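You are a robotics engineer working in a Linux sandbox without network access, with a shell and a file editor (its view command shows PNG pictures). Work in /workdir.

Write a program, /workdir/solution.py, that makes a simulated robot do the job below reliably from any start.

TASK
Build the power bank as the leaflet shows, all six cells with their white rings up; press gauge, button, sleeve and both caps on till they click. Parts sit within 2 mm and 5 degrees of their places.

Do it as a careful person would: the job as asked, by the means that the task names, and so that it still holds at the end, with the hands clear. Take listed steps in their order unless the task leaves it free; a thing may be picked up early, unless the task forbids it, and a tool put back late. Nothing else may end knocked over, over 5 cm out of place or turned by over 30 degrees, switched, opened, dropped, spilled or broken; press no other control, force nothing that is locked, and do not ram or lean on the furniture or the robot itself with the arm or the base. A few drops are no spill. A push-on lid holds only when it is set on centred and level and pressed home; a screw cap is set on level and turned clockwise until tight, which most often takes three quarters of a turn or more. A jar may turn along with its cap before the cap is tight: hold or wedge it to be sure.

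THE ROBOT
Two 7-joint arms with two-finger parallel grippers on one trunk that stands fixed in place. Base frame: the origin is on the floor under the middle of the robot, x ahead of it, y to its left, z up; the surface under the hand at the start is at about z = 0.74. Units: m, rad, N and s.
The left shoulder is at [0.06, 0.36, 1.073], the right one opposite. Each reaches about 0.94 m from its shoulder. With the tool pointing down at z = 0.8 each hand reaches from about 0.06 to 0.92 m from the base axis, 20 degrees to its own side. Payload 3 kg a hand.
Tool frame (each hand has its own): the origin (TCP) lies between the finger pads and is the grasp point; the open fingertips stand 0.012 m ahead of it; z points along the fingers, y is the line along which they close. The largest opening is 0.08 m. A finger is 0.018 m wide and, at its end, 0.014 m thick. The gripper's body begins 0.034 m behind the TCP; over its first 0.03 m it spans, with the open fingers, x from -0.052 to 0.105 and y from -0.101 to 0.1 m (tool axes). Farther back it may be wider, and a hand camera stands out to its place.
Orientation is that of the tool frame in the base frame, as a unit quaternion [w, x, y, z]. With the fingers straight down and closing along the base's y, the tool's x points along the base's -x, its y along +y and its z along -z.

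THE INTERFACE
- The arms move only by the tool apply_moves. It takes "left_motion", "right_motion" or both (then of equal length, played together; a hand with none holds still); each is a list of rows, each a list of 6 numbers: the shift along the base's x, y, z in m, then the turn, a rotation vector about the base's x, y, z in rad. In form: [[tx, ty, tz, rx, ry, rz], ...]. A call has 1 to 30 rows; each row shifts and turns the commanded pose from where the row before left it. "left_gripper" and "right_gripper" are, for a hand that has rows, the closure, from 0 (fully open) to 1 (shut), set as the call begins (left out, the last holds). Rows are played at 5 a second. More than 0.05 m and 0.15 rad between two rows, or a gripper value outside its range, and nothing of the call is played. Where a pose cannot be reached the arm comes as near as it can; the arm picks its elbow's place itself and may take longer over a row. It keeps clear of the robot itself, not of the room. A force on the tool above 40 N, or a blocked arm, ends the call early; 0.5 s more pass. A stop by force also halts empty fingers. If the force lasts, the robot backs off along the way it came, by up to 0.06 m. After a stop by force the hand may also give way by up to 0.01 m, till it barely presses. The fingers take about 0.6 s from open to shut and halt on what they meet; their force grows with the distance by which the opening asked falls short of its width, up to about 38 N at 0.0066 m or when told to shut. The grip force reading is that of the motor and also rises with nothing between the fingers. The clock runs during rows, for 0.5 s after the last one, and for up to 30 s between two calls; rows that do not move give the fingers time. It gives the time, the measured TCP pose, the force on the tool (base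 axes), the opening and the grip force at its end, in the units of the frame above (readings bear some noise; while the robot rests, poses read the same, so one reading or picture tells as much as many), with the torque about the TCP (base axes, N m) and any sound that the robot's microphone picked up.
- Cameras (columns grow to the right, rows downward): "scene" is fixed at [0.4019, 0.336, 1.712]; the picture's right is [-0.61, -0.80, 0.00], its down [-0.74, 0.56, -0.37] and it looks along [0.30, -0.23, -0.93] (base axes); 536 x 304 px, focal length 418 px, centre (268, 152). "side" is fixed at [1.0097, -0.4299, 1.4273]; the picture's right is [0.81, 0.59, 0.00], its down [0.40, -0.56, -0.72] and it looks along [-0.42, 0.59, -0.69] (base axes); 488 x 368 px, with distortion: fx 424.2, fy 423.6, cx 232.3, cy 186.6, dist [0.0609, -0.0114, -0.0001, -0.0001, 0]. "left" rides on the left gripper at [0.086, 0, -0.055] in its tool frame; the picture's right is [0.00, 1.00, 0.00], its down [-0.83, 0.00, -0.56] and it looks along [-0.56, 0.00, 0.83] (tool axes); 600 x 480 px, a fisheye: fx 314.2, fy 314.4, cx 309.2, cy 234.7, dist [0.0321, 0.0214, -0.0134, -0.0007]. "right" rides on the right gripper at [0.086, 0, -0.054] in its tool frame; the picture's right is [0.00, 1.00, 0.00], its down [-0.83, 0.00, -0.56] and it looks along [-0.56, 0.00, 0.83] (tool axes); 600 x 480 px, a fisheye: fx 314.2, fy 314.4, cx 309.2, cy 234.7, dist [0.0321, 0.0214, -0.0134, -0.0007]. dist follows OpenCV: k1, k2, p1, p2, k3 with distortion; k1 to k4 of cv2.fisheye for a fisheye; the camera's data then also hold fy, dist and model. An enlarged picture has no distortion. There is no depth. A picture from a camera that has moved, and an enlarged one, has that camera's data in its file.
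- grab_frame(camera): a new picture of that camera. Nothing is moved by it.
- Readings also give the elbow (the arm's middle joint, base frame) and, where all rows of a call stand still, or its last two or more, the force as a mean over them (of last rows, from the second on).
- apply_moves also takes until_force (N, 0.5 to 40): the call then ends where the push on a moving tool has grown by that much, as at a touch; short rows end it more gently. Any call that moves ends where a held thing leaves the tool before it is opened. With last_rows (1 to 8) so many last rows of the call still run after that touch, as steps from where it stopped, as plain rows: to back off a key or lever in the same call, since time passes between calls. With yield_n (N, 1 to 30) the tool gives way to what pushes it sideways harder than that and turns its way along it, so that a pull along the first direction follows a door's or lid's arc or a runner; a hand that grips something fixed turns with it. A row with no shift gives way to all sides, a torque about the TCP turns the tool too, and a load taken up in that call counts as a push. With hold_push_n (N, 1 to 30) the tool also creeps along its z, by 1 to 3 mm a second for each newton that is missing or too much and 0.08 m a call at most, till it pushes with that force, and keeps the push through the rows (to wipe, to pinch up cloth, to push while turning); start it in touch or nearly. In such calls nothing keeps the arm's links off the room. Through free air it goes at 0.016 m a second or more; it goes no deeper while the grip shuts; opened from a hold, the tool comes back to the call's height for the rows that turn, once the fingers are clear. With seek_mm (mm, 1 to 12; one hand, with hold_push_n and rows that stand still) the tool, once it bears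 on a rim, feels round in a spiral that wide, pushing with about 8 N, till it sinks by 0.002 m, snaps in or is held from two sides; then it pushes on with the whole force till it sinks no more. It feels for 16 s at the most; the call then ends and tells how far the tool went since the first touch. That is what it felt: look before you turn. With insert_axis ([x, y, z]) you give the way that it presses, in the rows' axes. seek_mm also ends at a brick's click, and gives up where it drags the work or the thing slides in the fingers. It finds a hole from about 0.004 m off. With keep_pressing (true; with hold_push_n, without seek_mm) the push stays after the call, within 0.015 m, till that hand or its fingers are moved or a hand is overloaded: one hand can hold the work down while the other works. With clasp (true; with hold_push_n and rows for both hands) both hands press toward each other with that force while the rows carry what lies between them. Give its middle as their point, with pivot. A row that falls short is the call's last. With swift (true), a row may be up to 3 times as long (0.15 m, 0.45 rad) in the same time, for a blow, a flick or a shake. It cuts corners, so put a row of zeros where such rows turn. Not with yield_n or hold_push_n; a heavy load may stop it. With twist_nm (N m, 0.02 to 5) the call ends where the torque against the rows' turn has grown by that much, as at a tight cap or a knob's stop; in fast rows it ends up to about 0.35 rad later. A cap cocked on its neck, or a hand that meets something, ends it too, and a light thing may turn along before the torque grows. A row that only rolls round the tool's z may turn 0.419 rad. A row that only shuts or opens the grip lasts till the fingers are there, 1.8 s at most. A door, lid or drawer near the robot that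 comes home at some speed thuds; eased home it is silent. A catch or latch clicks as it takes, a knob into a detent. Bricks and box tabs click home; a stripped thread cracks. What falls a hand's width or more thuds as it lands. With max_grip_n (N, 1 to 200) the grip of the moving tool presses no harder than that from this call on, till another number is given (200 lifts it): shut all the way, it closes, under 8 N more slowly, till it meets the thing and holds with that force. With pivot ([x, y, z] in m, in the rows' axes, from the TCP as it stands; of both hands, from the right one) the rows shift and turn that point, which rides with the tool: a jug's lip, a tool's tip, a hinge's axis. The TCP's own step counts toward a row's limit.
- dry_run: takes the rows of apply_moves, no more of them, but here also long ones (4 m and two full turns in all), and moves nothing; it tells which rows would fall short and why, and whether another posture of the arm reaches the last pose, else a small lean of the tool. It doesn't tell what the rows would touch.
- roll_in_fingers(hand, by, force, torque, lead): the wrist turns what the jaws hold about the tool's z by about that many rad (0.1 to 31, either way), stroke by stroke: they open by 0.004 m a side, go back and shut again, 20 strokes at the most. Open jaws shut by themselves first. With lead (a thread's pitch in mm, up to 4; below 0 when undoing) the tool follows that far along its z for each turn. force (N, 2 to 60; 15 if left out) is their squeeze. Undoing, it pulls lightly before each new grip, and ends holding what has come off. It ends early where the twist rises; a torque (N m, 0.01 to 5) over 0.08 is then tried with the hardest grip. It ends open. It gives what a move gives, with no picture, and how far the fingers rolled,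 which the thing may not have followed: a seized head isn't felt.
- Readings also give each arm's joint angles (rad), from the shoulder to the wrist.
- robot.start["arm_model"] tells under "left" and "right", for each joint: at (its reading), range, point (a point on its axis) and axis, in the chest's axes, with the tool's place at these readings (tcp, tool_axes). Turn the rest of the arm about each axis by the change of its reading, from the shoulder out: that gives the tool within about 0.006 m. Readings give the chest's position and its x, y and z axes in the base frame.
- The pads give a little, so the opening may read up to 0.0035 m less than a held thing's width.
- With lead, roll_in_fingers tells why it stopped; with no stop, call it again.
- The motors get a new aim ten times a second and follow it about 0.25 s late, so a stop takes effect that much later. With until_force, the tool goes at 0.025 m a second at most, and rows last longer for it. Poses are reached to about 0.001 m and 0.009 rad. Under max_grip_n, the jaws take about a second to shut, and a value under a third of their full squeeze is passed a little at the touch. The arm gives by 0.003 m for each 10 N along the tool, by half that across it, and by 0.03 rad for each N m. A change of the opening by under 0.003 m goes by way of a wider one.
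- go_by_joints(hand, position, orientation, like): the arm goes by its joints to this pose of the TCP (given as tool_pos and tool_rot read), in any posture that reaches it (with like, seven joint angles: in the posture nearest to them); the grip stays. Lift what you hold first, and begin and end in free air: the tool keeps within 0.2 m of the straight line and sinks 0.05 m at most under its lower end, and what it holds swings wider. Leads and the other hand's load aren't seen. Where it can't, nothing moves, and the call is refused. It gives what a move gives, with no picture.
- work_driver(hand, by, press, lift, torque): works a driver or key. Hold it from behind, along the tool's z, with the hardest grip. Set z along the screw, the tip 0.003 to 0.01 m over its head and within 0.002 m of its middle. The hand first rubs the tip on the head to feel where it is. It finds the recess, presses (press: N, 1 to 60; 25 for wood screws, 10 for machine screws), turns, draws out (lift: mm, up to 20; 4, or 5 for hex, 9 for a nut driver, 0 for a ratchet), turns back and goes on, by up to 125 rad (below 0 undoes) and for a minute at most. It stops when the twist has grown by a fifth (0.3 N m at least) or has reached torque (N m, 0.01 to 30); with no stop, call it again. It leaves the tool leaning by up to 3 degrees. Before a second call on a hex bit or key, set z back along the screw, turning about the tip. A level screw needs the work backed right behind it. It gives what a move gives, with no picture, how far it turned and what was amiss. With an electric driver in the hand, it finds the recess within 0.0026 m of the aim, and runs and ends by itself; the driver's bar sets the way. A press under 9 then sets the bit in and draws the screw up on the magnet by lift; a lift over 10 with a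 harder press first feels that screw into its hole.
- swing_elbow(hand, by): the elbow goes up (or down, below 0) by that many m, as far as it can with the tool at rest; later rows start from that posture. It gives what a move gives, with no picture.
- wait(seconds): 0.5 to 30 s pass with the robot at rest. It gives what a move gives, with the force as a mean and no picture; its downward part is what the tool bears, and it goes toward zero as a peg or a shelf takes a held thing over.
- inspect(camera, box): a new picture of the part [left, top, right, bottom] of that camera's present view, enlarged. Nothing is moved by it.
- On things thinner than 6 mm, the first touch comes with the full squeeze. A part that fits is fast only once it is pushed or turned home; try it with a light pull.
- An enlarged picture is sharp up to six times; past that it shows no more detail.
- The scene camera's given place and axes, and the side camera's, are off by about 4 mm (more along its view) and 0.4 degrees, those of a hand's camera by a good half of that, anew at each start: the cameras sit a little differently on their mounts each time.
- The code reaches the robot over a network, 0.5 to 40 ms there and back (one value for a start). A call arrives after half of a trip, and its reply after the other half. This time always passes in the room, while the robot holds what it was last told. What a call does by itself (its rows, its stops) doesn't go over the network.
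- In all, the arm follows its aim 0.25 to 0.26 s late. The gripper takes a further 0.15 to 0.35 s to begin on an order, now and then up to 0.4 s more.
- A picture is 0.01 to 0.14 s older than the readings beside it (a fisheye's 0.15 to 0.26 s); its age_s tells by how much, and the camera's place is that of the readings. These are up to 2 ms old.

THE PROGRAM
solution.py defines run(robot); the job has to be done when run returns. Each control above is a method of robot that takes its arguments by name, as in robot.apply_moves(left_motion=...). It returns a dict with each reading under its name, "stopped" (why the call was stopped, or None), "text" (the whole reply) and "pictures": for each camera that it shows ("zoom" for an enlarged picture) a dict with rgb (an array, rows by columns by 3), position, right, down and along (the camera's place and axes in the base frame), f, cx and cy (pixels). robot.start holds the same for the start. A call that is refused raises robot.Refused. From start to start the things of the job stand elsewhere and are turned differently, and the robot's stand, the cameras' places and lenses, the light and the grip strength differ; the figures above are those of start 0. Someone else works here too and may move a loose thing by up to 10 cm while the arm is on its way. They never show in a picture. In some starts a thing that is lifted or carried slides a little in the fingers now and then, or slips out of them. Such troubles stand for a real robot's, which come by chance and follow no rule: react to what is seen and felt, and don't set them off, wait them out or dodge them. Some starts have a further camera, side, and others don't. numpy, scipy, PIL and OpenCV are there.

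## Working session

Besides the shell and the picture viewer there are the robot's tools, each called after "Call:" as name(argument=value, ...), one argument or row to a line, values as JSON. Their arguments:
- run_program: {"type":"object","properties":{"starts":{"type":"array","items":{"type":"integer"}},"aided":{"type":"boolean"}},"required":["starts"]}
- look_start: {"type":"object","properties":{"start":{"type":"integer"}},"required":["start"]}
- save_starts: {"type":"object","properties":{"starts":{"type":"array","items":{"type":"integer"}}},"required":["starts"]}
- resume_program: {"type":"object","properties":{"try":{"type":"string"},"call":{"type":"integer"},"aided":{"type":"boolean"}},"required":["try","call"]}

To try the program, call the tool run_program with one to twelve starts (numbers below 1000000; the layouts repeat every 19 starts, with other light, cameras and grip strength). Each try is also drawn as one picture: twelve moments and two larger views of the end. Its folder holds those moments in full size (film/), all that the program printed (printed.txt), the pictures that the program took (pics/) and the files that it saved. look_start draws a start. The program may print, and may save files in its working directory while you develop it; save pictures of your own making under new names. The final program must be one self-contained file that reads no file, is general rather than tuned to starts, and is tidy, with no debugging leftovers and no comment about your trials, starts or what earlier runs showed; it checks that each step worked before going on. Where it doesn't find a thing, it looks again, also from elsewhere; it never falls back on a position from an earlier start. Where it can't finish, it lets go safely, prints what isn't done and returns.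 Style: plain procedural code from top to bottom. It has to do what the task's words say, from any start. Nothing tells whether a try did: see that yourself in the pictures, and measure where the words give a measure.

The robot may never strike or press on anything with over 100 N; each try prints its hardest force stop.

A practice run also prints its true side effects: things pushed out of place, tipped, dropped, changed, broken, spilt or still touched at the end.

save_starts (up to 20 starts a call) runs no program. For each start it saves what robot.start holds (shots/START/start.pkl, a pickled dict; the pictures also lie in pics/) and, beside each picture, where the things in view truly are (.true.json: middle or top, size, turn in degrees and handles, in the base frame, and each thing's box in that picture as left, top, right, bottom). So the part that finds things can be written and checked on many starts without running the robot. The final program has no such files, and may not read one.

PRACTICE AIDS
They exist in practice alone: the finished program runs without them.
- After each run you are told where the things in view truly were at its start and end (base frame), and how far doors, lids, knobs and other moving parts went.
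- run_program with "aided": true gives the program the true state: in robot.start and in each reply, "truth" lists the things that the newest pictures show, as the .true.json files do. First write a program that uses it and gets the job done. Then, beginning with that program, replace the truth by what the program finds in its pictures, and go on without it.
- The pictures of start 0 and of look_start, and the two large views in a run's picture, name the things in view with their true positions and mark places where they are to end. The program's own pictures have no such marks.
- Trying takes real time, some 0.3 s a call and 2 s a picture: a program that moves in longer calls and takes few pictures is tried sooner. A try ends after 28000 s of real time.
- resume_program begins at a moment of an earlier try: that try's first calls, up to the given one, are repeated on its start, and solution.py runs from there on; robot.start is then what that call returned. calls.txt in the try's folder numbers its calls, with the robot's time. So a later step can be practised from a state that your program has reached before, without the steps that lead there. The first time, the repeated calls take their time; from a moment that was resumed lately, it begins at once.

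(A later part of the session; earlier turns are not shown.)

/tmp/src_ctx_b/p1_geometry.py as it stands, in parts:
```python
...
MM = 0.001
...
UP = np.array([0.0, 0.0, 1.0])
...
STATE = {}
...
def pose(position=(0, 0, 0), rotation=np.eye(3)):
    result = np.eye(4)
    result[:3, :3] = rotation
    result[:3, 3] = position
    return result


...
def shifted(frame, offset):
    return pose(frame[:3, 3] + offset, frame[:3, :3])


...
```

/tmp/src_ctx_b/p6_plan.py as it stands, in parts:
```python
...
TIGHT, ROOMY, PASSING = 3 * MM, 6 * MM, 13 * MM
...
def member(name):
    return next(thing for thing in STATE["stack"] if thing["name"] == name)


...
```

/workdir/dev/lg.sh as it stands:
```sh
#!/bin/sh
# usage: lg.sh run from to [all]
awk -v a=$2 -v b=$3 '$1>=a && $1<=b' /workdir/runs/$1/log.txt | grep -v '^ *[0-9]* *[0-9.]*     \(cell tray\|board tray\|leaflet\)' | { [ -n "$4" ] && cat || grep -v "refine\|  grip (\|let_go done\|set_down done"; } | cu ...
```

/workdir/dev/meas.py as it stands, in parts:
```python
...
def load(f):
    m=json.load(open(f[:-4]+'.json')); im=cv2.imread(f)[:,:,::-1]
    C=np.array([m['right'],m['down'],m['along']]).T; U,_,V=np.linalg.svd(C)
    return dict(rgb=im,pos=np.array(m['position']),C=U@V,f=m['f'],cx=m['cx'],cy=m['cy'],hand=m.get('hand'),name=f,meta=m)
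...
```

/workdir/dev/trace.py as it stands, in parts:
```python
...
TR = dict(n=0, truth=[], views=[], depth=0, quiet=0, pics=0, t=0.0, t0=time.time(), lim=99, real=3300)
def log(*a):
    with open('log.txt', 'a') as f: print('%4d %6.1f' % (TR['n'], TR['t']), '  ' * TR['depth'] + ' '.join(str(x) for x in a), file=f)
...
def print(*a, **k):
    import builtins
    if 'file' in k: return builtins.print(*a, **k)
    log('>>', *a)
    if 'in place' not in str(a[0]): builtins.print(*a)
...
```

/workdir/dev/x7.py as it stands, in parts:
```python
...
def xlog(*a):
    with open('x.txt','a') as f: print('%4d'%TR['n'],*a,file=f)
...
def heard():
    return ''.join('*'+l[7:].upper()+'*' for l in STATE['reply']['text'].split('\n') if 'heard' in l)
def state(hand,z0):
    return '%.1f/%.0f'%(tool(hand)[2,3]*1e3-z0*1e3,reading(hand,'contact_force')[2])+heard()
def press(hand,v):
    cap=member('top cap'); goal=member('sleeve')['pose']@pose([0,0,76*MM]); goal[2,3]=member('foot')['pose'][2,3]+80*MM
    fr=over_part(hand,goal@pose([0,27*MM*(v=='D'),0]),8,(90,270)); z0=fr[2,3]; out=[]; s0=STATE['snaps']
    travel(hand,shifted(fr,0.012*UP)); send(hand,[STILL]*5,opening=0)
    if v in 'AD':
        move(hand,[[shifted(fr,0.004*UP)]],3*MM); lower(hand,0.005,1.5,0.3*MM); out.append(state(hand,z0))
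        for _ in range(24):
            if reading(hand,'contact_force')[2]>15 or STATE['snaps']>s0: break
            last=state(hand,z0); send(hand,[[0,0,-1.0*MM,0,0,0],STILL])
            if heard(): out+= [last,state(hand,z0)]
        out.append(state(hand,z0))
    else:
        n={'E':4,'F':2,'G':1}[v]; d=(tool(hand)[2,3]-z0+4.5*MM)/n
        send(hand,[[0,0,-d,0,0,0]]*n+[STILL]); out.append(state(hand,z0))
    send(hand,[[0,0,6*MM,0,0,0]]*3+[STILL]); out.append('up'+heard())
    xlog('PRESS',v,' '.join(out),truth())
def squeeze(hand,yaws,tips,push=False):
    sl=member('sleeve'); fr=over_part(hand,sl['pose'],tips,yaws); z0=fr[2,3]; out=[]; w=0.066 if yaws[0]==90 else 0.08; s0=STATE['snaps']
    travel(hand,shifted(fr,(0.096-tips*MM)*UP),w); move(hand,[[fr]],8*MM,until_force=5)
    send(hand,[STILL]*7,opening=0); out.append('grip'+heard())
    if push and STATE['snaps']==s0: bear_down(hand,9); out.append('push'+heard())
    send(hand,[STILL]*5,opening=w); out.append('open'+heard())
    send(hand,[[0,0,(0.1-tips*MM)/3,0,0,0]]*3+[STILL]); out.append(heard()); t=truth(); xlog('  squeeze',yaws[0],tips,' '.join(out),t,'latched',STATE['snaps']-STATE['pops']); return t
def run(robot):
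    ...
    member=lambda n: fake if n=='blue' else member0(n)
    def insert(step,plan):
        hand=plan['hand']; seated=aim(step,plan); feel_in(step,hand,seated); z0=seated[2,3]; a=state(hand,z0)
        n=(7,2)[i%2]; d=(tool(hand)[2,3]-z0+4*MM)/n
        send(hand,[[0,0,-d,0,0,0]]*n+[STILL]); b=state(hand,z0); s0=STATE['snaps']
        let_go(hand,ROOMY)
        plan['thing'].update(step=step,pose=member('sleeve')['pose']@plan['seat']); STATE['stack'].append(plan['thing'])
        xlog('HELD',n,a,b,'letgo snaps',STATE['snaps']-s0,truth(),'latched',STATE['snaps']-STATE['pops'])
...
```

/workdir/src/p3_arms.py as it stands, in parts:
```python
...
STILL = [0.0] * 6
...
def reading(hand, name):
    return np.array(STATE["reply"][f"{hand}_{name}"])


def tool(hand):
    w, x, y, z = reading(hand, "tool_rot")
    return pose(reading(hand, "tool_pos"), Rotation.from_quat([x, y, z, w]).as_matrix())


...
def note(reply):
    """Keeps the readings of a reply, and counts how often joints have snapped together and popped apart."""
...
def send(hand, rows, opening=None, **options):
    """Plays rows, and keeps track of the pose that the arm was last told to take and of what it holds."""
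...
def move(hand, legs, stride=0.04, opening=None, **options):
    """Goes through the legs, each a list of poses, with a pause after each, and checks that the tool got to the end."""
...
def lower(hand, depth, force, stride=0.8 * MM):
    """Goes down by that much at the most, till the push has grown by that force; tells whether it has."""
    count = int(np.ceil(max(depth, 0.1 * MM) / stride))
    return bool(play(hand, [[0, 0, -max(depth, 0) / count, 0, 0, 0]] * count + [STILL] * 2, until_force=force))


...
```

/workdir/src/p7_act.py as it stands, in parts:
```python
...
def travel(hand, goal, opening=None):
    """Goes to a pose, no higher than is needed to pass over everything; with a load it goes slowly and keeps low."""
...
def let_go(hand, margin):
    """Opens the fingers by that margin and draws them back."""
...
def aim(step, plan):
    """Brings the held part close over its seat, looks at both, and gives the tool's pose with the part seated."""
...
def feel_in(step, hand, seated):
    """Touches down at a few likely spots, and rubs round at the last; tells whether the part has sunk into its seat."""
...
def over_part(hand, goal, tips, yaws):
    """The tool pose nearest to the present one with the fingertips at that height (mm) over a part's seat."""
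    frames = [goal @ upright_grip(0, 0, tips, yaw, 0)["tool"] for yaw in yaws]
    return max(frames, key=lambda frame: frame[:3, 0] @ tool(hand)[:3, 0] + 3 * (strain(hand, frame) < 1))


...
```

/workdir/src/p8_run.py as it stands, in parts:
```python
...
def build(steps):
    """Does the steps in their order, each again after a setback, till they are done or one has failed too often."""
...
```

```bash
cd /workdir; python3 - <<'E'
s=open('dev/x7.py').read()
a=s.index('def press(hand,v):'); b=s.index('def squeeze(')
s=s[:a]+'''def fine():
    r = note(STATE['robot'].inspect(camera=STATE['hand'], box=[200, 200, 400, 400])); T={t['name']:t for t in r['truth']}
    f=member('foot')['pose'][2,3]*1e3
    return tuple(round(T[k]['foot_top_z'][j]*1e3-round(f),1) for k,j in (('case sleeve',0),('top cap',0),('top cap',1)) if k in T)
def cap_frame(hand,x,y):
    goal=member('sleeve')['pose']@pose([0,0,76*MM]); goal[2,3]=member('foot')['pose'][2,3]+80*MM
    fr=over_part(hand,goal@pose([x*MM,y*MM,0]),8,(90,270))
    travel(hand,shifted(fr,0.012*UP))
    if reading(hand,'finger_gap')>0.002: send(hand,[STILL]*5,opening=0)
    return fr
def tap(hand,x,y,depth):
    fr=cap_frame(hand,x,y); z0=fr[2,3]; out=[]
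    send(hand,[[0,0,-(tool(hand)[2,3]-z0+depth*MM),0,0,0],STILL,STILL]); out.append(state(hand,z0))
    send(hand,[[0,0,(z0+0.012-STATE['aim'][hand][2,3])/2,0,0,0]]*2+[STILL]); out.append('up'+heard())
    t=fine(); xlog('TAP',x,y,depth,' '.join(out),t,'latched',STATE['snaps']-STATE['pops']); return t
def touch(hand):
    fr=cap_frame(hand,0,0); s0=STATE['snaps']; out=[]
    for k in range(4):
        lower(hand,0.014,3,1.5*MM); out.append(state(hand,fr[2,3]))
        if STATE['snaps']>s0: break
        send(hand,[[0,0,3*MM,0,0,0],STILL]); out.append(heard())
        if STATE['snaps']>s0: break
    send(hand,[[0,0,6*MM,0,0,0]]*2+[STILL]); t=fine(); xlog('TOUCH',' '.join(out),t); return t
'''+s[b:]
a=s.index('    def insert(step,plan):')
s=s[:a]+'''    steps[15]['rest']=(4.2,3.7)[i%2]*MM
    def insert(step,plan):
        hand=plan['hand']; s0=STATE['snaps']; seated=aim(step,plan); feel_in(step,hand,seated); z0=seated[2,3]; a=state(hand,z0); s1=STATE['snaps']
        STATE['aim'][hand]=tool(hand)
        let_go(hand,ROOMY)
        plan['thing'].update(step=step,pose=member('sleeve')['pose']@plan['seat']); STATE['stack'].append(plan['thing'])
        xlog('RELEASE',a,'snaps in',s1-s0,'letgo',STATE['snaps']-s1,fine(),'latched',STATE['snaps']-STATE['pops'])
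    build([steps[0],steps[14],steps[15]]); h=STATE['hand']; n0=TR['n']
    try:
        for k in range(3):
            if STATE['snaps']-STATE['pops']<2: t=touch(h)
            if STATE['snaps']-STATE['pops']<2: t=squeeze(h,(90,270),66)
        R=[(0,30,9),(0,0,12),(0,30,14),(19,29,10)]
        for k in range(6):
            t=tap(h,*R[(i+k)%4])
            if t[2]-t[0]<84.6 and t[1]-t[0]<77: break
        tap(h,0,0,4.5); tap(h,0,0,4.5); squeeze(h,(90,270),55,True); xlog(fine())
    except Exception: xlog(traceback.format_exc()[-200:])
    log('END real %.0f' % (time.time() - TR['t0']))
'''
s=s.replace("travel(hand,shifted(fr,(0.096-tips*MM)*UP),w); move(hand,[[fr]],8*MM,until_force=5)","travel(hand,shifted(fr,(0.104-tips*MM)*UP),w); send(hand,[STILL]*3,opening=w); move(hand,[[fr]],8*MM,until_force=5)")
open('dev/x8.py','w').write(s)
E
cat dev/opt.py; cat build.sh; ./build.sh dev/hooks.py dev/trace.py dev/opt.py dev/x8.py; python3 -c "
import json,glob
f=glob.glob('/workdir/shots/0/pics/*scene*.true.json')[0]
print([t for t in (json.load(open(f)) if isinstance(json.load(open(f)),list) else json.load(open(f))['things']) if t['name']=='top cap'])"
```

```text
TR['lim']=99; KEEP=False
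#!/bin/sh
cd /workdir; cat src/p*.py "$@" > solution.py; python3 -m py_compile solution.py
[{'name': 'top cap', 'centre': [0.832, -0.111, 0.748], 'size': [0.052, 0.073, 0.007], 'yaw': 77.0, 'tilt': 7, 'foot_top_z': [0.739, 0.757], 'box': [287, 60, 315, 86]}]
```

```bash
cd /workdir; sed -i 's/ and t\[1\]-t\[0\]<77: break/: break/' dev/x8.py; ./build.sh dev/hooks.py dev/trace.py dev/opt.py dev/x8.py
```

```text
(no output)
```

Call:
run_program(
  starts=[40,41,43,47,48,50,55,56,59,57],
  aided=true,
)

```text
start 40: the program ran to its end; ended at 281 s after 198 calls; force stops 5, the hardest at 40 N; side effects: none; picture: runs/030_start40/film.png
truly, at the start (base frame, m): case foot middle [0.779, 0.15, 0.745], turned -85.0 degrees; green contact board middle [0.785, 0.255, 0.755], turned -90.0 degrees; grey cell spacer middle [0.785, 0.332, 0.751], turned -90.0 degrees; red cell spacer middle [0.771, 0.42, 0.753], turned -137.0 degrees; round cell middle [0.693, 0.125, 0.772], turned -117.0 degrees; round cell middle [0.616, 0.478, 0.772], turned 15.0 degrees; round cell middle [0.87, 0.287, 0.77], turned -89.0 degrees; round cell middle [0.583, 0.226, 0.777], turned -101.0 degrees; round cell middle [0.795, 0.492, 0.772], turned 33.0 degrees; round cell middle [0.655, 0.334, 0.777], turned -95.0 degrees; yellow contact board middle [0.635, 0.045, 0.755], turned -90.0 degrees; blue power board middle [0.717, 0.229, 0.751], turned -1.0 degrees; charge gauge middle [0.838, -0.106, 0.75], turned 170.0 degrees; orange button middle [0.566, -0.016, 0.745], turned 91.0 degrees; case sleeve middle [0.734, -0.015, 0.785], turned -32.0 degrees; top cap middle [0.704, -0.201, 0.744], turned -78.0 degrees
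truly, at the end (base frame, m): case foot middle [0.634, -0.095, 0.75], turned -15.0 degrees; green contact board middle [0.785, 0.255, 0.755], turned -90.0 degrees; grey cell spacer middle [0.785, 0.332, 0.751], turned -90.0 degrees; red cell spacer middle [0.771, 0.42, 0.753], turned -137.0 degrees; round cell middle [0.693, 0.125, 0.772], turned -117.0 degrees; round cell middle [0.616, 0.478, 0.772], turned 15.0 degrees; round cell middle [0.87, 0.287, 0.77], turned -89.0 degrees; round cell middle [0.583, 0.226, 0.777], turned -101.0 degrees; round cell middle [0.795, 0.492, 0.772], turned 33.0 degrees; round cell middle [0.655, 0.334, 0.777], turned -95.0 degrees; yellow contact board middle [0.635, 0.045, 0.755], turned -90.0 degrees; blue power board middle [0.717, 0.229, 0.751], turned -1.0 degrees; charge gauge middle [0.838, -0.106, 0.75], turned 171.0 degrees; orange button middle [0.566, -0.016, 0.745], turned 91.0 degrees; case sleeve middle [0.634, -0.095, 0.789], turned -15.0 degrees; top cap middle [0.634, -0.095, 0.83], turned -15.0 degrees
Trouble with the sleeve: the sleeve has moved.

start 41: the program ran to its end; ended at 583 s after 400 calls; force stops 1, the hardest at 40 N; side effects: pb gauge on the floor; pb button on the floor; picture: runs/030_start41/film.png
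truly, at the start (base frame, m): case foot middle [0.797, 0.149, 0.745], turned -100.0 degrees; green contact board middle [0.785, 0.255, 0.755], turned -90.0 degrees; grey cell spacer middle [0.762, 0.465, 0.749], turned -174.0 degrees; red cell spacer middle [0.585, 0.481, 0.751], turned -146.0 degrees; round cell middle [0.684, 0.154, 0.772], turned -135.0 degrees; round cell middle [0.557, 0.239, 0.772], turned 45.0 degrees; round cell middle [0.883, 0.452, 0.772], turned -125.0 degrees; round cell middle [0.606, 0.198, 0.772], turned -43.0 degrees; round cell middle [0.553, 0.34, 0.772], turned -92.0 degrees; round cell middle [0.707, 0.495, 0.772], turned -25.0 degrees; yellow contact board middle [0.635, 0.045, 0.755], turned -90.0 degrees; blue power board middle [0.788, -0.124, 0.76], turned 125.0 degrees; charge gauge middle [0.724, -0.155, 0.748], turned 47.0 degrees; orange button middle [0.55, -0.044, 0.745], turned 123.0 degrees; case sleeve middle [0.612, 0.128, 0.78], turned 176.0 degrees; top cap middle [0.62, -0.111, 0.749], turned 125.0 degrees
truly, at the end (base frame, m): case foot middle [0.753, 0.333, 0.75], turned 75.0 degrees; green contact board middle [0.785, 0.255, 0.755], turned -90.0 degrees; grey cell spacer middle [0.762, 0.465, 0.749], turned -174.0 degrees; red cell spacer middle [0.585, 0.481, 0.751], turned -145.0 degrees; round cell middle [0.684, 0.154, 0.772], turned -135.0 degrees; round cell middle [0.557, 0.239, 0.772], turned 45.0 degrees; round cell middle [0.883, 0.452, 0.772], turned -125.0 degrees; round cell middle [0.606, 0.198, 0.772], turned -43.0 degrees; round cell middle [0.553, 0.34, 0.772], turned -92.0 degrees; round cell middle [0.707, 0.495, 0.772], turned -25.0 degrees; yellow contact board middle [0.585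, -0.048, 0.755], turned -118.0 degrees; blue power board middle [0.652, -0.271, 0.758], turned 100.0 degrees; charge gauge middle [0.33, -0.278, 0.005], turned 93.0 degrees; orange button middle [0.675, -0.011, 0.005], turned 131.0 degrees; case sleeve middle [0.753, 0.333, 0.789], turned -105.0 degrees; top cap middle [0.753, 0.333, 0.83], turned 75.0 degrees
Trouble with the foot: the foot is not between the fingers.
Trouble with the foot: the left arm was stopped: stopped in row 9 (left hand): the force on the tool changed by as much as was asked; the commanded pose now lies on the row's line, as far along as the tool got.

start 43: the program ran to its end; ended at 261 s after 167 calls; force stops 4, the hardest at 40 N; side effects: none; picture: runs/030_start43/film.png
truly, at the start (base frame, m): case foot middle [0.684, 0.165, 0.745], turned -75.0 degrees; green contact board middle [0.785, 0.255, 0.755], turned -90.0 degrees; grey cell spacer middle [0.754, 0.349, 0.751], turned 39.0 degrees; red cell spacer middle [0.845, 0.41, 0.752], turned 0.0 degrees; round cell middle [0.808, 0.116, 0.772], turned 37.0 degrees; round cell middle [0.64, 0.265, 0.777], turned 51.0 degrees; round cell middle [0.606, 0.164, 0.772], turned -166.0 degrees; round cell middle [0.72, 0.25, 0.777], turned -23.0 degrees; round cell middle [0.794, 0.175, 0.772], turned -61.0 degrees; round cell middle [0.73, 0.473, 0.772], turned -17.0 degrees; yellow contact board middle [0.636, 0.045, 0.755], turned -90.0 degrees; blue power board middle [0.582, 0.068, 0.756], turned -130.0 degrees; charge gauge middle [0.692, 0.105, 0.745], turned 166.0 degrees; orange button middle [0.596, -0.2, 0.745], turned 11.0 degrees; case sleeve middle [0.787, -0.176, 0.783], turned 86.0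 degrees; top cap middle [0.765, -0.035, 0.749], turned -123.0 degrees
truly, at the end (base frame, m): case foot middle [0.619, 0.161, 0.745], turned 150.0 degrees; green contact board middle [0.785, 0.255, 0.755], turned -90.0 degrees; grey cell spacer middle [0.754, 0.349, 0.751], turned 39.0 degrees; red cell spacer middle [0.845, 0.41, 0.752], turned 0.0 degrees; round cell middle [0.808, 0.116, 0.772], turned 37.0 degrees; round cell middle [0.64, 0.265, 0.777], turned 51.0 degrees; round cell middle [0.621, -0.092, 0.777], turned -173.0 degrees; round cell middle [0.72, 0.25, 0.777], turned -23.0 degrees; round cell middle [0.794, 0.175, 0.772], turned -61.0 degrees; round cell middle [0.73, 0.473, 0.772], turned -17.0 degrees; yellow contact board middle [0.636, 0.045, 0.755], turned -90.0 degrees; blue power board middle [0.582, 0.068, 0.756], turned -130.0 degrees; charge gauge middle [0.692, 0.105, 0.745], turned 166.0 degrees; orange button middle [0.596, -0.2, 0.745], turned 11.0 degrees; case sleeve middle [0.619, 0.161, 0.784], turned 150.0 degrees; top cap middle [0.619, 0.16, 0.825], turned 150.0 degrees

start 47: the program ran to its end; ended at 233 s after 169 calls; force stops 1, the hardest at 40 N; side effects: none; picture: runs/030_start47/film.png
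truly, at the start (base frame, m): case foot middle [0.78, 0.176, 0.745], turned -103.0 degrees; green contact board middle [0.79, 0.27, 0.755], turned -92.0 degrees; grey cell spacer middle [0.773, 0.327, 0.751], turned 86.0 degrees; red cell spacer middle [0.853, 0.431, 0.753], turned -152.0 degrees; round cell middle [0.673, 0.182, 0.772], turned 94.0 degrees; round cell middle [0.552, 0.349, 0.772], turned -22.0 degrees; round cell middle [0.779, 0.424, 0.777], turned 79.0 degrees; round cell middle [0.675, 0.134, 0.772], turned -129.0 degrees; round cell middle [0.713, 0.5, 0.772], turned 6.0 degrees; round cell middle [0.601, 0.186, 0.772], turned 75.0 degrees; yellow contact board middle [0.635, 0.045, 0.755], turned -90.0 degrees; blue power board middle [0.577, -0.163, 0.749], turned 50.0 degrees; charge gauge middle [0.884, -0.116, 0.745], turned 49.0 degrees; orange button middle [0.699, 0.001, 0.75], turned -45.0 degrees; case sleeve middle [0.734, -0.089, 0.785], turned -134.0 degrees; top cap middle [0.754, 0.069, 0.749], turned -2.0 degrees
truly, at the end (base frame, m): case foot middle [0.788, 0.165, 0.745], turned 46.0 degrees; green contact board middle [0.79, 0.27, 0.755], turned -92.0 degrees; grey cell spacer middle [0.773, 0.327, 0.751], turned 86.0 degrees; red cell spacer middle [0.853, 0.431, 0.753], turned -152.0 degrees; round cell middle [0.673, 0.182, 0.772], turned 94.0 degrees; round cell middle [0.552, 0.349, 0.772], turned -22.0 degrees; round cell middle [0.779, 0.424, 0.777], turned 79.0 degrees; round cell middle [0.675, 0.134, 0.772], turned -129.0 degrees; round cell middle [0.713, 0.5, 0.772], turned 6.0 degrees; round cell middle [0.601, 0.186, 0.772], turned 75.0 degrees; yellow contact board middle [0.635, 0.045, 0.755], turned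 -90.0 degrees; blue power board middle [0.577, -0.163, 0.749], turned 50.0 degrees; charge gauge middle [0.884, -0.116, 0.745], turned 49.0 degrees; orange button middle [0.699, 0.001, 0.75], turned -45.0 degrees; case sleeve middle [0.788, 0.165, 0.784], turned -134.0 degrees; top cap middle [0.788, 0.165, 0.825], turned -134.0 degrees

start 48: the program ran to its end; ended at 184 s after 144 calls; force stops 0; side effects: none; picture: runs/030_start48/film.png
truly, at the start (base frame, m): case foot middle [0.782, 0.205, 0.745], turned -18.0 degrees; green contact board middle [0.785, 0.305, 0.755], turned -90.0 degrees; grey cell spacer middle [0.823, 0.386, 0.751], turned -2.0 degrees; red cell spacer middle [0.688, 0.551, 0.748], turned -113.0 degrees; round cell middle [0.944, 0.486, 0.772], turned 178.0 degrees; round cell middle [0.622, 0.505, 0.772], turned -130.0 degrees; round cell middle [0.571, 0.52, 0.772], turned 135.0 degrees; round cell middle [0.627, 0.188, 0.772], turned 128.0 degrees; round cell middle [0.583, 0.428, 0.777], turned -19.0 degrees; round cell middle [0.642, 0.289, 0.777], turned 163.0 degrees; yellow contact board middle [0.635, 0.095, 0.755], turned -90.0 degrees; blue power board middle [0.604, -0.131, 0.749], turned -50.0 degrees; charge gauge middle [0.691, 0.198, 0.745], turned 81.0 degrees; orange button middle [0.648, -0.119, 0.745], turned 113.0 degrees; case sleeve middle [0.804, 0.062, 0.785], turned 50.0 degrees; top cap middle [0.73, -0.128, 0.746], turned 9.0 degrees
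truly, at the end (base frame, m): case foot middle [0.697, -0.04, 0.75], turned -120.0 degrees; green contact board middle [0.785, 0.305, 0.755], turned -90.0 degrees; grey cell spacer middle [0.823, 0.386, 0.751], turned -2.0 degrees; red cell spacer middle [0.688, 0.551, 0.748], turned -113.0 degrees; round cell middle [0.944, 0.486, 0.772], turned 178.0 degrees; round cell middle [0.622, 0.505, 0.772], turned -130.0 degrees; round cell middle [0.571, 0.52, 0.772], turned 135.0 degrees; round cell middle [0.627, 0.188, 0.772], turned 128.0 degrees; round cell middle [0.583, 0.428, 0.777], turned -19.0 degrees; round cell middle [0.642, 0.289, 0.777], turned 163.0 degrees; yellow contact board middle [0.635, 0.095, 0.755], turned -90.0 degrees; blue power board middle [0.604, -0.131, 0.749], turned -50.0 degrees; charge gauge middle [0.691, 0.198, 0.745], turned 81.0 degrees; orange button middle [0.648, -0.119, 0.745], turned 113.0 degrees; case sleeve middle [0.697, -0.04, 0.789], turned 60.0 degrees; top cap middle [0.697, -0.04, 0.83], turned 60.0 degrees

start 50: the program ran to its end; ended at 185 s after 140 calls; force stops 3, the hardest at 40 N; side effects: none; picture: runs/030_start50/film.png
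truly, at the start (base frame, m): case foot middle [0.778, 0.15, 0.745], turned -103.0 degrees; green contact board middle [0.785, 0.255, 0.755], turned -90.0 degrees; grey cell spacer middle [0.8, 0.504, 0.746], turned 82.0 degrees; red cell spacer middle [0.577, 0.466, 0.751], turned -35.0 degrees; round cell middle [0.647, 0.231, 0.777], turned 57.0 degrees; round cell middle [0.862, 0.45, 0.772], turned 7.0 degrees; round cell middle [0.851, 0.343, 0.772], turned 0.0 degrees; round cell middle [0.718, 0.241, 0.777], turned -139.0 degrees; round cell middle [0.554, 0.319, 0.772], turned 55.0 degrees; round cell middle [0.767, 0.311, 0.777], turned -149.0 degrees; yellow contact board middle [0.635, 0.045, 0.755], turned -90.0 degrees; blue power board middle [0.702, -0.04, 0.751], turned 139.0 degrees; charge gauge middle [0.784, -0.091, 0.75], turned -132.0 degrees; orange button middle [0.568, 0.037, 0.745], turned 38.0 degrees; case sleeve middle [0.609, 0.136, 0.78], turned -128.0 degrees; top cap middle [0.659, -0.207, 0.744], turned -51.0 degrees
truly, at the end (base frame, m): case foot middle [0.624, -0.092, 0.75], turned 180.0 degrees; green contact board middle [0.785, 0.255, 0.755], turned -90.0 degrees; grey cell spacer middle [0.8, 0.504, 0.746], turned 82.0 degrees; red cell spacer middle [0.577, 0.466, 0.751], turned -35.0 degrees; round cell middle [0.647, 0.231, 0.777], turned 57.0 degrees; round cell middle [0.862, 0.45, 0.772], turned 7.0 degrees; round cell middle [0.851, 0.343, 0.772], turned 0.0 degrees; round cell middle [0.718, 0.241, 0.777], turned -139.0 degrees; round cell middle [0.554, 0.319, 0.772], turned 55.0 degrees; round cell middle [0.767, 0.311, 0.777], turned -149.0 degrees; yellow contact board middle [0.635, 0.045, 0.755],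 turned -90.0 degrees; blue power board middle [0.702, -0.04, 0.751], turned 139.0 degrees; charge gauge middle [0.784, -0.091, 0.75], turned -132.0 degrees; orange button middle [0.568, 0.037, 0.745], turned 38.0 degrees; case sleeve middle [0.623, -0.092, 0.789], turned 180.0 degrees; top cap middle [0.623, -0.092, 0.83], turned 0.0 degrees

start 55: the program ran to its end; ended at 194 s after 147 calls; force stops 0; side effects: none; picture: runs/030_start55/film.png
truly, at the start (base frame, m): case foot middle [0.731, 0.241, 0.745], turned -91.0 degrees; green contact board middle [0.797, 0.379, 0.755], turned -87.0 degrees; grey cell spacer middle [0.746, 0.549, 0.751], turned 137.0 degrees; red cell spacer middle [0.596, 0.576, 0.751], turned -87.0 degrees; round cell middle [0.666, 0.271, 0.772], turned 4.0 degrees; round cell middle [0.718, 0.338, 0.777], turned -168.0 degrees; round cell middle [0.601, 0.231, 0.772], turned -25.0 degrees; round cell middle [0.654, 0.351, 0.777], turned 108.0 degrees; round cell middle [0.673, 0.621, 0.772], turned -89.0 degrees; round cell middle [0.772, 0.304, 0.772], turned 2.0 degrees; yellow contact board middle [0.635, 0.145, 0.755], turned -90.0 degrees; blue power board middle [0.648, 0.12, 0.761], turned 147.0 degrees; charge gauge middle [0.813, 0.292, 0.745], turned 128.0 degrees; orange button middle [0.669, 0.236, 0.745], turned 127.0 degrees; case sleeve middle [0.593, -0.102, 0.78], turned 139.0 degrees; top cap middle [0.778, -0.104, 0.744], turned -90.0 degrees
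truly, at the end (base frame, m): case foot middle [0.713, 0.017, 0.75], turned -120.0 degrees; green contact board middle [0.797, 0.379, 0.755], turned -87.0 degrees; grey cell spacer middle [0.746, 0.549, 0.751], turned 137.0 degrees; red cell spacer middle [0.596, 0.576, 0.751], turned -87.0 degrees; round cell middle [0.666, 0.271, 0.772], turned 4.0 degrees; round cell middle [0.718, 0.338, 0.777], turned -168.0 degrees; round cell middle [0.601, 0.231, 0.772], turned -25.0 degrees; round cell middle [0.654, 0.351, 0.777], turned 108.0 degrees; round cell middle [0.673, 0.621, 0.772], turned -89.0 degrees; round cell middle [0.772, 0.304, 0.772], turned 2.0 degrees; yellow contact board middle [0.635, 0.145, 0.755], turned -90.0 degrees; blue power board middle [0.648, 0.12, 0.761], turned 147.0 degrees; charge gauge middle [0.813, 0.292, 0.745], turned 128.0 degrees; orange button middle [0.669, 0.236, 0.745], turned 127.0 degrees; case sleeve middle [0.713, 0.018, 0.789], turned 60.0 degrees; top cap middle [0.713, 0.018, 0.83], turned -120.0 degrees

start 56: the program ran to its end; ended at 227 s after 167 calls; force stops 0; side effects: none; picture: runs/030_start56/film.png
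truly, at the start (base frame, m): case foot middle [0.773, 0.153, 0.745], turned -111.0 degrees; green contact board middle [0.785, 0.255, 0.755], turned -90.0 degrees; grey cell spacer middle [0.743, 0.33, 0.751], turned -24.0 degrees; red cell spacer middle [0.826, 0.44, 0.753], turned -108.0 degrees; round cell middle [0.562, 0.258, 0.772], turned 128.0 degrees; round cell middle [0.62, 0.133, 0.772], turned -61.0 degrees; round cell middle [0.716, 0.483, 0.772], turned -161.0 degrees; round cell middle [0.635, 0.222, 0.777], turned -122.0 degrees; round cell middle [0.643, 0.263, 0.777], turned -5.0 degrees; round cell middle [0.703, 0.43, 0.777], turned 36.0 degrees; yellow contact board middle [0.647, 0.039, 0.755], turned -93.0 degrees; blue power board middle [0.624, -0.093, 0.751], turned 136.0 degrees; charge gauge middle [0.555, 0.016, 0.745], turned -175.0 degrees; orange button middle [0.686, 0.138, 0.745], turned -93.0 degrees; case sleeve middle [0.75, -0.162, 0.785], turned -179.0 degrees; top cap middle [0.736, 0.002, 0.749], turned -129.0 degrees
truly, at the end (base frame, m): case foot middle [0.781, 0.143, 0.745], turned -119.0 degrees; green contact board middle [0.785, 0.255, 0.755], turned -90.0 degrees; grey cell spacer middle [0.743, 0.33, 0.751], turned -24.0 degrees; red cell spacer middle [0.826, 0.44, 0.753], turned -108.0 degrees; round cell middle [0.562, 0.258, 0.772], turned 128.0 degrees; round cell middle [0.62, 0.133, 0.772], turned -61.0 degrees; round cell middle [0.716, 0.483, 0.772], turned -161.0 degrees; round cell middle [0.635, 0.222, 0.777], turned -122.0 degrees; round cell middle [0.643, 0.263, 0.777], turned -5.0 degrees; round cell middle [0.703, 0.43, 0.777], turned 36.0 degrees; yellow contact board middle [0.647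, 0.039, 0.755], turned -93.0 degrees; blue power board middle [0.624, -0.093, 0.751], turned 136.0 degrees; charge gauge middle [0.555, 0.016, 0.745], turned -175.0 degrees; orange button middle [0.686, 0.138, 0.745], turned -93.0 degrees; case sleeve middle [0.781, 0.143, 0.784], turned 61.0 degrees; top cap middle [0.78, 0.143, 0.825], turned -119.0 degrees

start 59: the program ran to its end; ended at 195 s after 151 calls; force stops 4, the hardest at 40 N; side effects: none; picture: runs/030_start59/film.png
truly, at the start (base frame, m): case foot middle [0.779, 0.15, 0.745], turned -85.0 degrees; green contact board middle [0.785, 0.255, 0.755], turned -90.0 degrees; grey cell spacer middle [0.785, 0.332, 0.751], turned -90.0 degrees; red cell spacer middle [0.771, 0.42, 0.753], turned -137.0 degrees; round cell middle [0.693, 0.125, 0.772], turned -117.0 degrees; round cell middle [0.616, 0.478, 0.772], turned 15.0 degrees; round cell middle [0.87, 0.287, 0.77], turned -89.0 degrees; round cell middle [0.583, 0.226, 0.777], turned -101.0 degrees; round cell middle [0.795, 0.492, 0.772], turned 33.0 degrees; round cell middle [0.655, 0.334, 0.777], turned -95.0 degrees; yellow contact board middle [0.635, 0.045, 0.755], turned -90.0 degrees; blue power board middle [0.717, 0.229, 0.751], turned -1.0 degrees; charge gauge middle [0.838, -0.106, 0.75], turned 170.0 degrees; orange button middle [0.566, -0.016, 0.745], turned 91.0 degrees; case sleeve middle [0.734, -0.015, 0.785], turned -32.0 degrees; top cap middle [0.704, -0.201, 0.744], turned -78.0 degrees
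truly, at the end (base frame, m): case foot middle [0.635, -0.094, 0.75], turned -15.0 degrees; green contact board middle [0.785, 0.255, 0.755], turned -90.0 degrees; grey cell spacer middle [0.785, 0.332, 0.751], turned -90.0 degrees; red cell spacer middle [0.771, 0.42, 0.753], turned -137.0 degrees; round cell middle [0.693, 0.125, 0.772], turned -117.0 degrees; round cell middle [0.616, 0.478, 0.772], turned 15.0 degrees; round cell middle [0.87, 0.287, 0.77], turned -89.0 degrees; round cell middle [0.583, 0.226, 0.777], turned -101.0 degrees; round cell middle [0.795, 0.492, 0.772], turned 33.0 degrees; round cell middle [0.655, 0.334, 0.777], turned -95.0 degrees; yellow contact board middle [0.635, 0.045, 0.755], turned -90.0 degrees; blue power board middle [0.717, 0.229, 0.751], turned -1.0 degrees; charge gauge middle [0.838, -0.106, 0.75], turned 171.0 degrees; orange button middle [0.566, -0.016, 0.745], turned 91.0 degrees; case sleeve middle [0.635, -0.094, 0.789], turned -15.0 degrees; top cap middle [0.635, -0.094, 0.83], turned -15.0 degrees

start 57: the program ran to its end; ended at 258 s after 199 calls; force stops 2, the hardest at 40 N; side effects: none; picture: runs/030_start57/film.png
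truly, at the start (base frame, m): case foot middle [0.766, 0.156, 0.745], turned -105.0 degrees; green contact board middle [0.785, 0.255, 0.755], turned -90.0 degrees; grey cell spacer middle [0.662, 0.203, 0.75], turned 123.0 degrees; red cell spacer middle [0.839, 0.408, 0.753], turned -96.0 degrees; round cell middle [0.836, 0.164, 0.772], turned 121.0 degrees; round cell middle [0.804, 0.336, 0.777], turned 125.0 degrees; round cell middle [0.867, 0.334, 0.769], turned 69.0 degrees; round cell middle [0.678, 0.477, 0.772], turned -52.0 degrees; round cell middle [0.618, 0.431, 0.777], turned 89.0 degrees; round cell middle [0.636, 0.134, 0.772], turned -62.0 degrees; yellow contact board middle [0.625, 0.052, 0.755], turned -90.0 degrees; blue power board middle [0.587, -0.125, 0.751], turned 158.0 degrees; charge gauge middle [0.742, -0.187, 0.745], turned -71.0 degrees; orange button middle [0.687, -0.184, 0.745], turned 44.0 degrees; case sleeve middle [0.816, 0.068, 0.784], turned 4.0 degrees; top cap middle [0.832, -0.111, 0.748], turned 77.0 degrees
truly, at the end (base frame, m): case foot middle [0.674, -0.089, 0.75], turned -120.0 degrees; green contact board middle [0.785, 0.255, 0.755], turned -90.0 degrees; grey cell spacer middle [0.662, 0.203, 0.75], turned 123.0 degrees; red cell spacer middle [0.839, 0.408, 0.753], turned -96.0 degrees; round cell middle [0.836, 0.164, 0.772], turned 121.0 degrees; round cell middle [0.804, 0.336, 0.777], turned 125.0 degrees; round cell middle [0.867, 0.334, 0.769], turned 69.0 degrees; round cell middle [0.678, 0.477, 0.772], turned -52.0 degrees; round cell middle [0.618, 0.431, 0.777], turned 89.0 degrees; round cell middle [0.636, 0.134, 0.772], turned -62.0 degrees; yellow contact board middle [0.625, 0.052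, 0.755], turned -90.0 degrees; blue power board middle [0.587, -0.125, 0.751], turned 158.0 degrees; charge gauge middle [0.742, -0.187, 0.745], turned -71.0 degrees; orange button middle [0.687, -0.184, 0.745], turned 44.0 degrees; case sleeve middle [0.674, -0.088, 0.789], turned 60.0 degrees; top cap middle [0.674, -0.088, 0.83], turned 60.0 degrees
```

```bash
cd /workdir; for d in runs/030_start*; do echo "== $d"; cat $d/x.txt; done
```

```text
== runs/030_start40
 143 RELEASE 1.4/-1 snaps in 0 letgo 0 (4.0, 82.0, 89.0) latched 1
 149 TOUCH 1.1/0*SNAP* (4.0, 82.0, 89.0)
 154 TAP 19 29 10 2.1/4*POP* up (5.0, 83.0, 90.0) latched 1
 159 TAP 0 30 9 0.8/21 up (4.0, 82.0, 89.0) latched 1
 164 TAP 0 0 12 1.2/5 up (4.0, 82.0, 89.0) latched 1
 169 TAP 0 30 14 1.1/5 up (4.0, 82.0, 89.0) latched 1
 174 TAP 19 29 10 1.2/6 up (4.0, 82.0, 89.0) latched 1
 179 TAP 0 30 9 1.0/4 up (4.0, 82.0, 89.0) latched 1
 184 TAP 0 0 4.5 1.0/9 up (4.0, 82.0, 89.0) latched 1
 189 TAP 0 0 4.5 0.8/12 up (4.0, 82.0, 89.0) latched 1
 197   squeeze 90 55 grip*SNAP* open  (4, 82, 7) latched 2
 198 (4.0, 82.0, 89.0)
== runs/030_start41
 350 RELEASE 1.4/2 snaps in 0 letgo 1 (4.0, 82.0, 89.0) latched 2
 356 TAP 0 0 12 1.2/1 up*POP* (5.0, 83.0, 90.0) latched 1
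 361 TAP 0 30 14 0.6/21 up (4.0, 82.0, 89.0) latched 1
 366 TAP 19 29 10 0.8/20 up (4.0, 82.0, 89.0) latched 1
 371 TAP 0 30 9 0.8/16 up (4.0, 82.0, 89.0) latched 1
 376 TAP 0 0 12 1.0/23 up (4.0, 82.0, 89.0) latched 1
 381 TAP 0 30 14 0.8/25 up (4.0, 82.0, 89.0) latched 1
 386 TAP 0 0 4.5 1.0/12 up (4.0, 82.0, 89.0) latched 1
 391 TAP 0 0 4.5 1.0/8 up (4.0, 82.0, 89.0) latched 1
 399   squeeze 90 55 grip*SNAP* open  (4, 82, 7) latched 2
 400 (4.0, 82.0, 89.0)
== runs/030_start43
 112 RELEASE 2.3/1 snaps in 0 letgo 0 (4.0, 82.0, 89.0) latched 1
 119 TOUCH 1.4/1 *SNAP* (4.0, 82.0, 89.0)
 123 TAP 0 30 14 1.6/3*POP* up (4.0, 82.0, 89.0) latched 1
 128 TAP 19 29 10 1.0/4 up (4.0, 82.0, 89.0) latched 1
 133 TAP 0 30 9 0.9/17 up (4.0, 82.0, 89.0) latched 1
 138 TAP 0 0 12 0.7/23 up (4.0, 82.0, 89.0) latched 1
 143 TAP 0 30 14 1.1/3 up (4.0, 82.0, 89.0) latched 1
 148 TAP 19 29 10 1.2/4 up (4.0, 82.0, 89.0) latched 1
 153 TAP 0 0 4.5 1.0/10 up (4.0, 82.0, 89.0) latched 1
 158 TAP 0 0 4.5 1.0/10 up (4.0, 82.0, 89.0) latched 1
 166   squeeze 90 55 grip*SNAP* open  (4, 82, 7) latched 2
 167 (4.0, 82.0, 89.0)
== runs/030_start47
 114 RELEASE 2.1/2 snaps in 0 letgo 0 (4.0, 82.0, 89.0) latched 1
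 121 TOUCH 1.6/0 *SNAP* (4.0, 82.0, 89.0)
 125 TAP 19 29 10 0.6/16*POP* up (4.0, 82.0, 89.0) latched 1
 130 TAP 0 30 9 0.7/16 up (4.0, 82.0, 89.0) latched 1
 135 TAP 0 0 12 1.1/21 up (4.0, 82.0, 89.0) latched 1
 140 TAP 0 30 14 1.3/4 up (4.0, 82.0, 89.0) latched 1
 145 TAP 19 29 10 0.7/18 up (4.0, 82.0, 89.0) latched 1
 150 TAP 0 30 9 0.8/14 up (4.0, 82.0, 89.0) latched 1
 155 TAP 0 0 4.5 1.1/9 up (4.0, 82.0, 89.0) latched 1
 160 TAP 0 0 4.5 1.2/7 up (4.0, 82.0, 89.0) latched 1
 168   squeeze 90 55 grip*SNAP* open  (4, 82, 7) latched 2
 169 (4.0, 82.0, 89.0)
== runs/030_start48
  90 RELEASE 2.7/-1 snaps in 0 letgo 0 (4.0, 82.0, 89.0) latched 1
  96 TOUCH 1.5/0*SNAP* (4.0, 82.0, 89.0)
 100 TAP 0 30 9 1.1/14*POP* up (4.0, 82.0, 89.0) latched 1
 105 TAP 0 0 12 0.9/22 up (4.0, 82.0, 89.0) latched 1
 110 TAP 0 30 14 0.8/23 up (4.0, 82.0, 89.0) latched 1
 115 TAP 19 29 10 1.1/18 up (4.0, 82.0, 89.0) latched 1
 120 TAP 0 30 9 0.9/15 up (4.0, 82.0, 89.0) latched 1
 125 TAP 0 0 12 0.8/20 up (4.0, 82.0, 89.0) latched 1
 130 TAP 0 0 4.5 1.0/8 up (4.0, 82.0, 89.0) latched 1
 135 TAP 0 0 4.5 1.1/10 up (4.0, 82.0, 89.0) latched 1
 143   squeeze 90 55 grip*SNAP* open  (4, 82, 7) latched 2
 144 (4.0, 82.0, 89.0)
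== runs/030_start50
  86 RELEASE 2.0/1 snaps in 0 letgo 0 (4.0, 82.0, 89.0) latched 1
  92 TOUCH 1.4/1*SNAP* (4.0, 82.0, 89.0)
  96 TAP 0 30 14 1.0/4*POP* up (4.0, 82.0, 89.0) latched 1
 101 TAP 19 29 10 0.8/16 up (4.0, 82.0, 89.0) latched 1
 106 TAP 0 30 9 0.8/20 up (4.0, 82.0, 89.0) latched 1
 111 TAP 0 0 12 1.2/3 up (4.0, 82.0, 89.0) latched 1
 116 TAP 0 30 14 1.2/4 up (4.0, 82.0, 89.0) latched 1
 121 TAP 19 29 10 0.7/18 up (4.0, 82.0, 89.0) latched 1
 126 TAP 0 0 4.5 1.0/12 up (4.0, 82.0, 89.0) latched 1
 131 TAP 0 0 4.5 1.0/10 up (4.0, 82.0, 89.0) latched 1
 139   squeeze 90 55 grip*SNAP* open  (4, 82, 7) latched 2
 140 (4.0, 82.0, 89.0)
== runs/030_start55
  92 RELEASE 2.5/0 snaps in 0 letgo 0 (4.0, 82.0, 89.0) latched 1
  99 TOUCH 1.4/0 *SNAP* (4.0, 82.0, 89.0)
 103 TAP 19 29 10 0.5/18*POP* up (4.0, 82.0, 89.0) latched 1
 108 TAP 0 30 9 0.6/17 up (4.0, 82.0, 89.0) latched 1
 113 TAP 0 0 12 1.0/20 up (4.0, 82.0, 89.0) latched 1
 118 TAP 0 30 14 0.6/22 up (4.0, 82.0, 89.0) latched 1
 123 TAP 19 29 10 0.5/16 up (4.0, 82.0, 89.0) latched 1
 128 TAP 0 30 9 0.7/15 up (4.0, 82.0, 89.0) latched 1
 133 TAP 0 0 4.5 0.9/8 up (4.0, 82.0, 89.0) latched 1
 138 TAP 0 0 4.5 1.1/9 up (4.0, 82.0, 89.0) latched 1
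 146   squeeze 90 55 grip*SNAP* open  (4, 82, 7) latched 2
 147 (4.0, 82.0, 89.0)
== runs/030_start56
 112 RELEASE 2.7/-0 snaps in 0 letgo 0 (4.0, 82.0, 89.0) latched 1
 119 TOUCH 1.3/1 *SNAP* (4.0, 82.0, 89.0)
 123 TAP 0 30 9 1.1/17*POP* up (4.0, 82.0, 89.0) latched 1
 128 TAP 0 0 12 0.8/26 up (4.0, 82.0, 89.0) latched 1
 133 TAP 0 30 14 0.9/22 up (4.0, 82.0, 89.0) latched 1
 138 TAP 19 29 10 0.9/18 up (4.0, 82.0, 89.0) latched 1
 143 TAP 0 30 9 1.1/15 up (4.0, 82.0, 89.0) latched 1
 148 TAP 0 0 12 0.7/19 up (4.0, 82.0, 89.0) latched 1
 153 TAP 0 0 4.5 1.0/10 up (4.0, 82.0, 89.0) latched 1
 158 TAP 0 0 4.5 1.1/9 up (4.0, 82.0, 89.0) latched 1
 166   squeeze 90 55 grip*SNAP* open  (4, 82, 7) latched 2
 167 (4.0, 82.0, 89.0)
== runs/030_start57
 145 RELEASE 2.4/-0 snaps in 0 letgo 0 (4.0, 82.0, 89.0) latched 1
 151 TOUCH 1.5/1*SNAP* (4.0, 82.0, 89.0)
 155 TAP 0 30 14 1.2/3*POP* up (5.0, 83.0, 90.0) latched 1
 160 TAP 19 29 10 0.7/19 up (4.0, 82.0, 89.0) latched 1
 165 TAP 0 30 9 0.7/18 up (4.0, 82.0, 89.0) latched 1
 170 TAP 0 0 12 0.7/27 up (4.0, 82.0, 89.0) latched 1
 175 TAP 0 30 14 1.4/3 up (4.0, 82.0, 89.0) latched 1
 180 TAP 19 29 10 0.8/19 up (4.0, 82.0, 89.0) latched 1
 185 TAP 0 0 4.5 1.0/9 up (4.0, 82.0, 89.0) latched 1
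 190 TAP 0 0 4.5 1.0/10 up (4.0, 82.0, 89.0) latched 1
 198   squeeze 90 55 grip*SNAP* open  (4, 82, 7) latched 2
 199 (4.0, 82.0, 89.0)
== runs/030_start59
  88 RELEASE 1.0/1 snaps in 0 letgo 0 (4.0, 82.0, 89.0) latched 1
  96 TOUCH 1.3/2  1.5/0*SNAP* (4.0, 82.0, 89.0)
 100 TAP 19 29 10 1.2/4*POP* up (4.0, 82.0, 89.0) latched 1
 105 TAP 0 30 9 0.7/19 up (4.0, 82.0, 89.0) latched 1
 110 TAP 0 0 12 1.1/4 up (4.0, 82.0, 89.0) latched 1
 115 TAP 0 30 14 1.1/2 up (4.0, 82.0, 89.0) latched 1
 120 TAP 19 29 10 1.0/4 up (4.0, 82.0, 89.0) latched 1
 125 TAP 0 30 9 0.5/20 up (4.0, 82.0, 89.0) latched 1
 130 TAP 0 0 4.5 0.8/9 up (4.0, 82.0, 89.0) latched 1
 135 TAP 0 0 4.5 1.2/10 up (4.0, 82.0, 89.0) latched 1
 150   squeeze 90 55 grip push*SNAP* open  (4, 82, 7) latched 2
 151 (4.0, 82.0, 89.0)
```

```bash
cd /workdir; grep -n ">>" runs/030_start41/log.txt | cut -c1-170; W=170 dev/lg.sh 030_start41 0 140 | head -90
```

```text
99: 165  233.1 >> Trouble with the foot: the foot is not between the fingers.
133: 226  333.4 >> Trouble with the foot: the left arm was stopped: stopped in row 9 (left hand): the force on the tool changed by as much as was asked; the commanded pos
173: 296  450.6 >> The foot is in place.
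205: 326  492.9 >> The sleeve is in place.
229: 350  528.5 >> The top cap is in place.
   6    6.3 ==== STEP 0 foot real 22
   6    6.3 PLAN foot : foot left stage cost 1.6 from (797.13 148.66 740.00) yaw 80.28 tilt 0.00 to (731.25 -48.75 745.00) yaw 60.00 tilt 0.00 w 48 m 0.006 tool (792.22 1
  11   18.9 EXAMINE foot (797.33 148.02 739.99) yaw 80.36 tilt 0.00 err [ 0.3 -1.  -0. ] yaw 0.4 T0 flat  0.2s
  11   18.9 PLAN foot : foot left stage cost 1.6 from (797.33 148.02 739.99) yaw 80.36 tilt 0.00 to (731.25 -48.75 745.00) yaw 60.00 tilt 0.00 w 48 m 0.006 tool (792.42 1
  20   30.3 TAKE foot (797.32 148.06 751.35) yaw 80.51 tilt 0.08 err [0.3 0.1 2.3] yaw 0.5 T15 flat  0.6s
  22   35.1   ## heard: thud, thud, thud, thud
  31   47.7 EXAMINE foot (732.95 -45.50 746.04) yaw 58.74 tilt 7.48 err [-0.4  0.3  6. ] yaw -1.3 T0   0.2s
  31   47.7 PLAN foot : foot right stage cost 1.4 from (732.95 -45.50 746.04) yaw 58.74 tilt 7.48 to (731.25 -48.75 745.00) yaw 120.00 tilt 0.00 w 48 m 0.006 tool (730.55
  35   61.4 unwind done 
  40   66.8 EXAMINE foot (733.49 -46.51 743.48) yaw 60.00 tilt 8.02 err [ 0.  -0.9  3.4] yaw 0.0 T0   0.2s
  40   66.8 PLAN foot : foot right stage cost 1.1 from (733.49 -46.51 743.48) yaw 60.00 tilt 8.02 to (731.25 -48.75 745.00) yaw 120.00 tilt 0.00 w 48 m 0.006 tool (734.24
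  54   84.0 TAKE foot (734.40 -44.64 753.12) yaw 59.46 tilt 2.06 err [-0.4  0.3  1.1] yaw -0.5 T0   0.5s
  66  101.3 EXAMINE foot (732.28 -48.12 742.68) yaw 120.08 tilt 4.14 err [ 0.4  0.2 -0.3] yaw 0.1 T4   0.2s
  66  101.3 PLAN foot : foot right stage cost 1.0 from (732.28 -48.12 742.68) yaw 120.08 tilt 4.14 to (731.25 -48.75 745.00) yaw 120.00 tilt 0.00 w 48 m 0.006 tool (731.5
  75  113.0 TAKE foot (733.16 -49.17 755.77) yaw 120.01 tilt 3.99 err [ 0.3  0.2 -0.2] yaw 0.0 T4   0.5s
  86  127.5 EXAMINE foot (729.53 -49.25 742.83) yaw 119.98 tilt 5.16 err [ 0.8  0.1 -0.2] yaw -0.0 T4   0.2s
  86  127.5 PLAN foot : foot right stage cost 1.0 from (729.53 -49.25 742.83) yaw 119.98 tilt 5.16 to (731.25 -48.75 745.00) yaw 120.00 tilt 0.00 w 48 m 0.006 tool (729.1
  96  140.0 TAKE foot (730.00 -49.79 755.58) yaw 120.02 tilt 3.95 err [ 1.2  0.5 -0.4] yaw 0.0 T4   0.5s
 107  154.0 EXAMINE foot (731.71 -49.36 742.99) yaw 119.91 tilt 4.22 err [ 0.8 -0.  -0. ] yaw -0.1 T4   0.2s
 107  154.0 PLAN foot : foot right stage cost 1.0 from (731.71 -49.36 742.99) yaw 119.91 tilt 4.22 to (731.25 -48.75 745.00) yaw 120.00 tilt 0.00 w 48 m 0.006 tool (730.9
 116  165.8 TAKE foot (731.88 -49.26 754.72) yaw 120.16 tilt 3.79 err [ 1.   1.  -0.3] yaw 0.2 T4   0.5s
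 128  181.2 EXAMINE foot (731.94 -49.48 743.03) yaw 120.08 tilt 4.10 err [ 1.1 -0.1  0. ] yaw 0.1 T4   0.2s
 128  181.2 PLAN foot : foot right stage cost 1.0 from (731.94 -49.48 743.03) yaw 120.08 tilt 4.10 to (731.25 -48.75 745.00) yaw 120.00 tilt 0.00 w 48 m 0.006 tool (731.1
```

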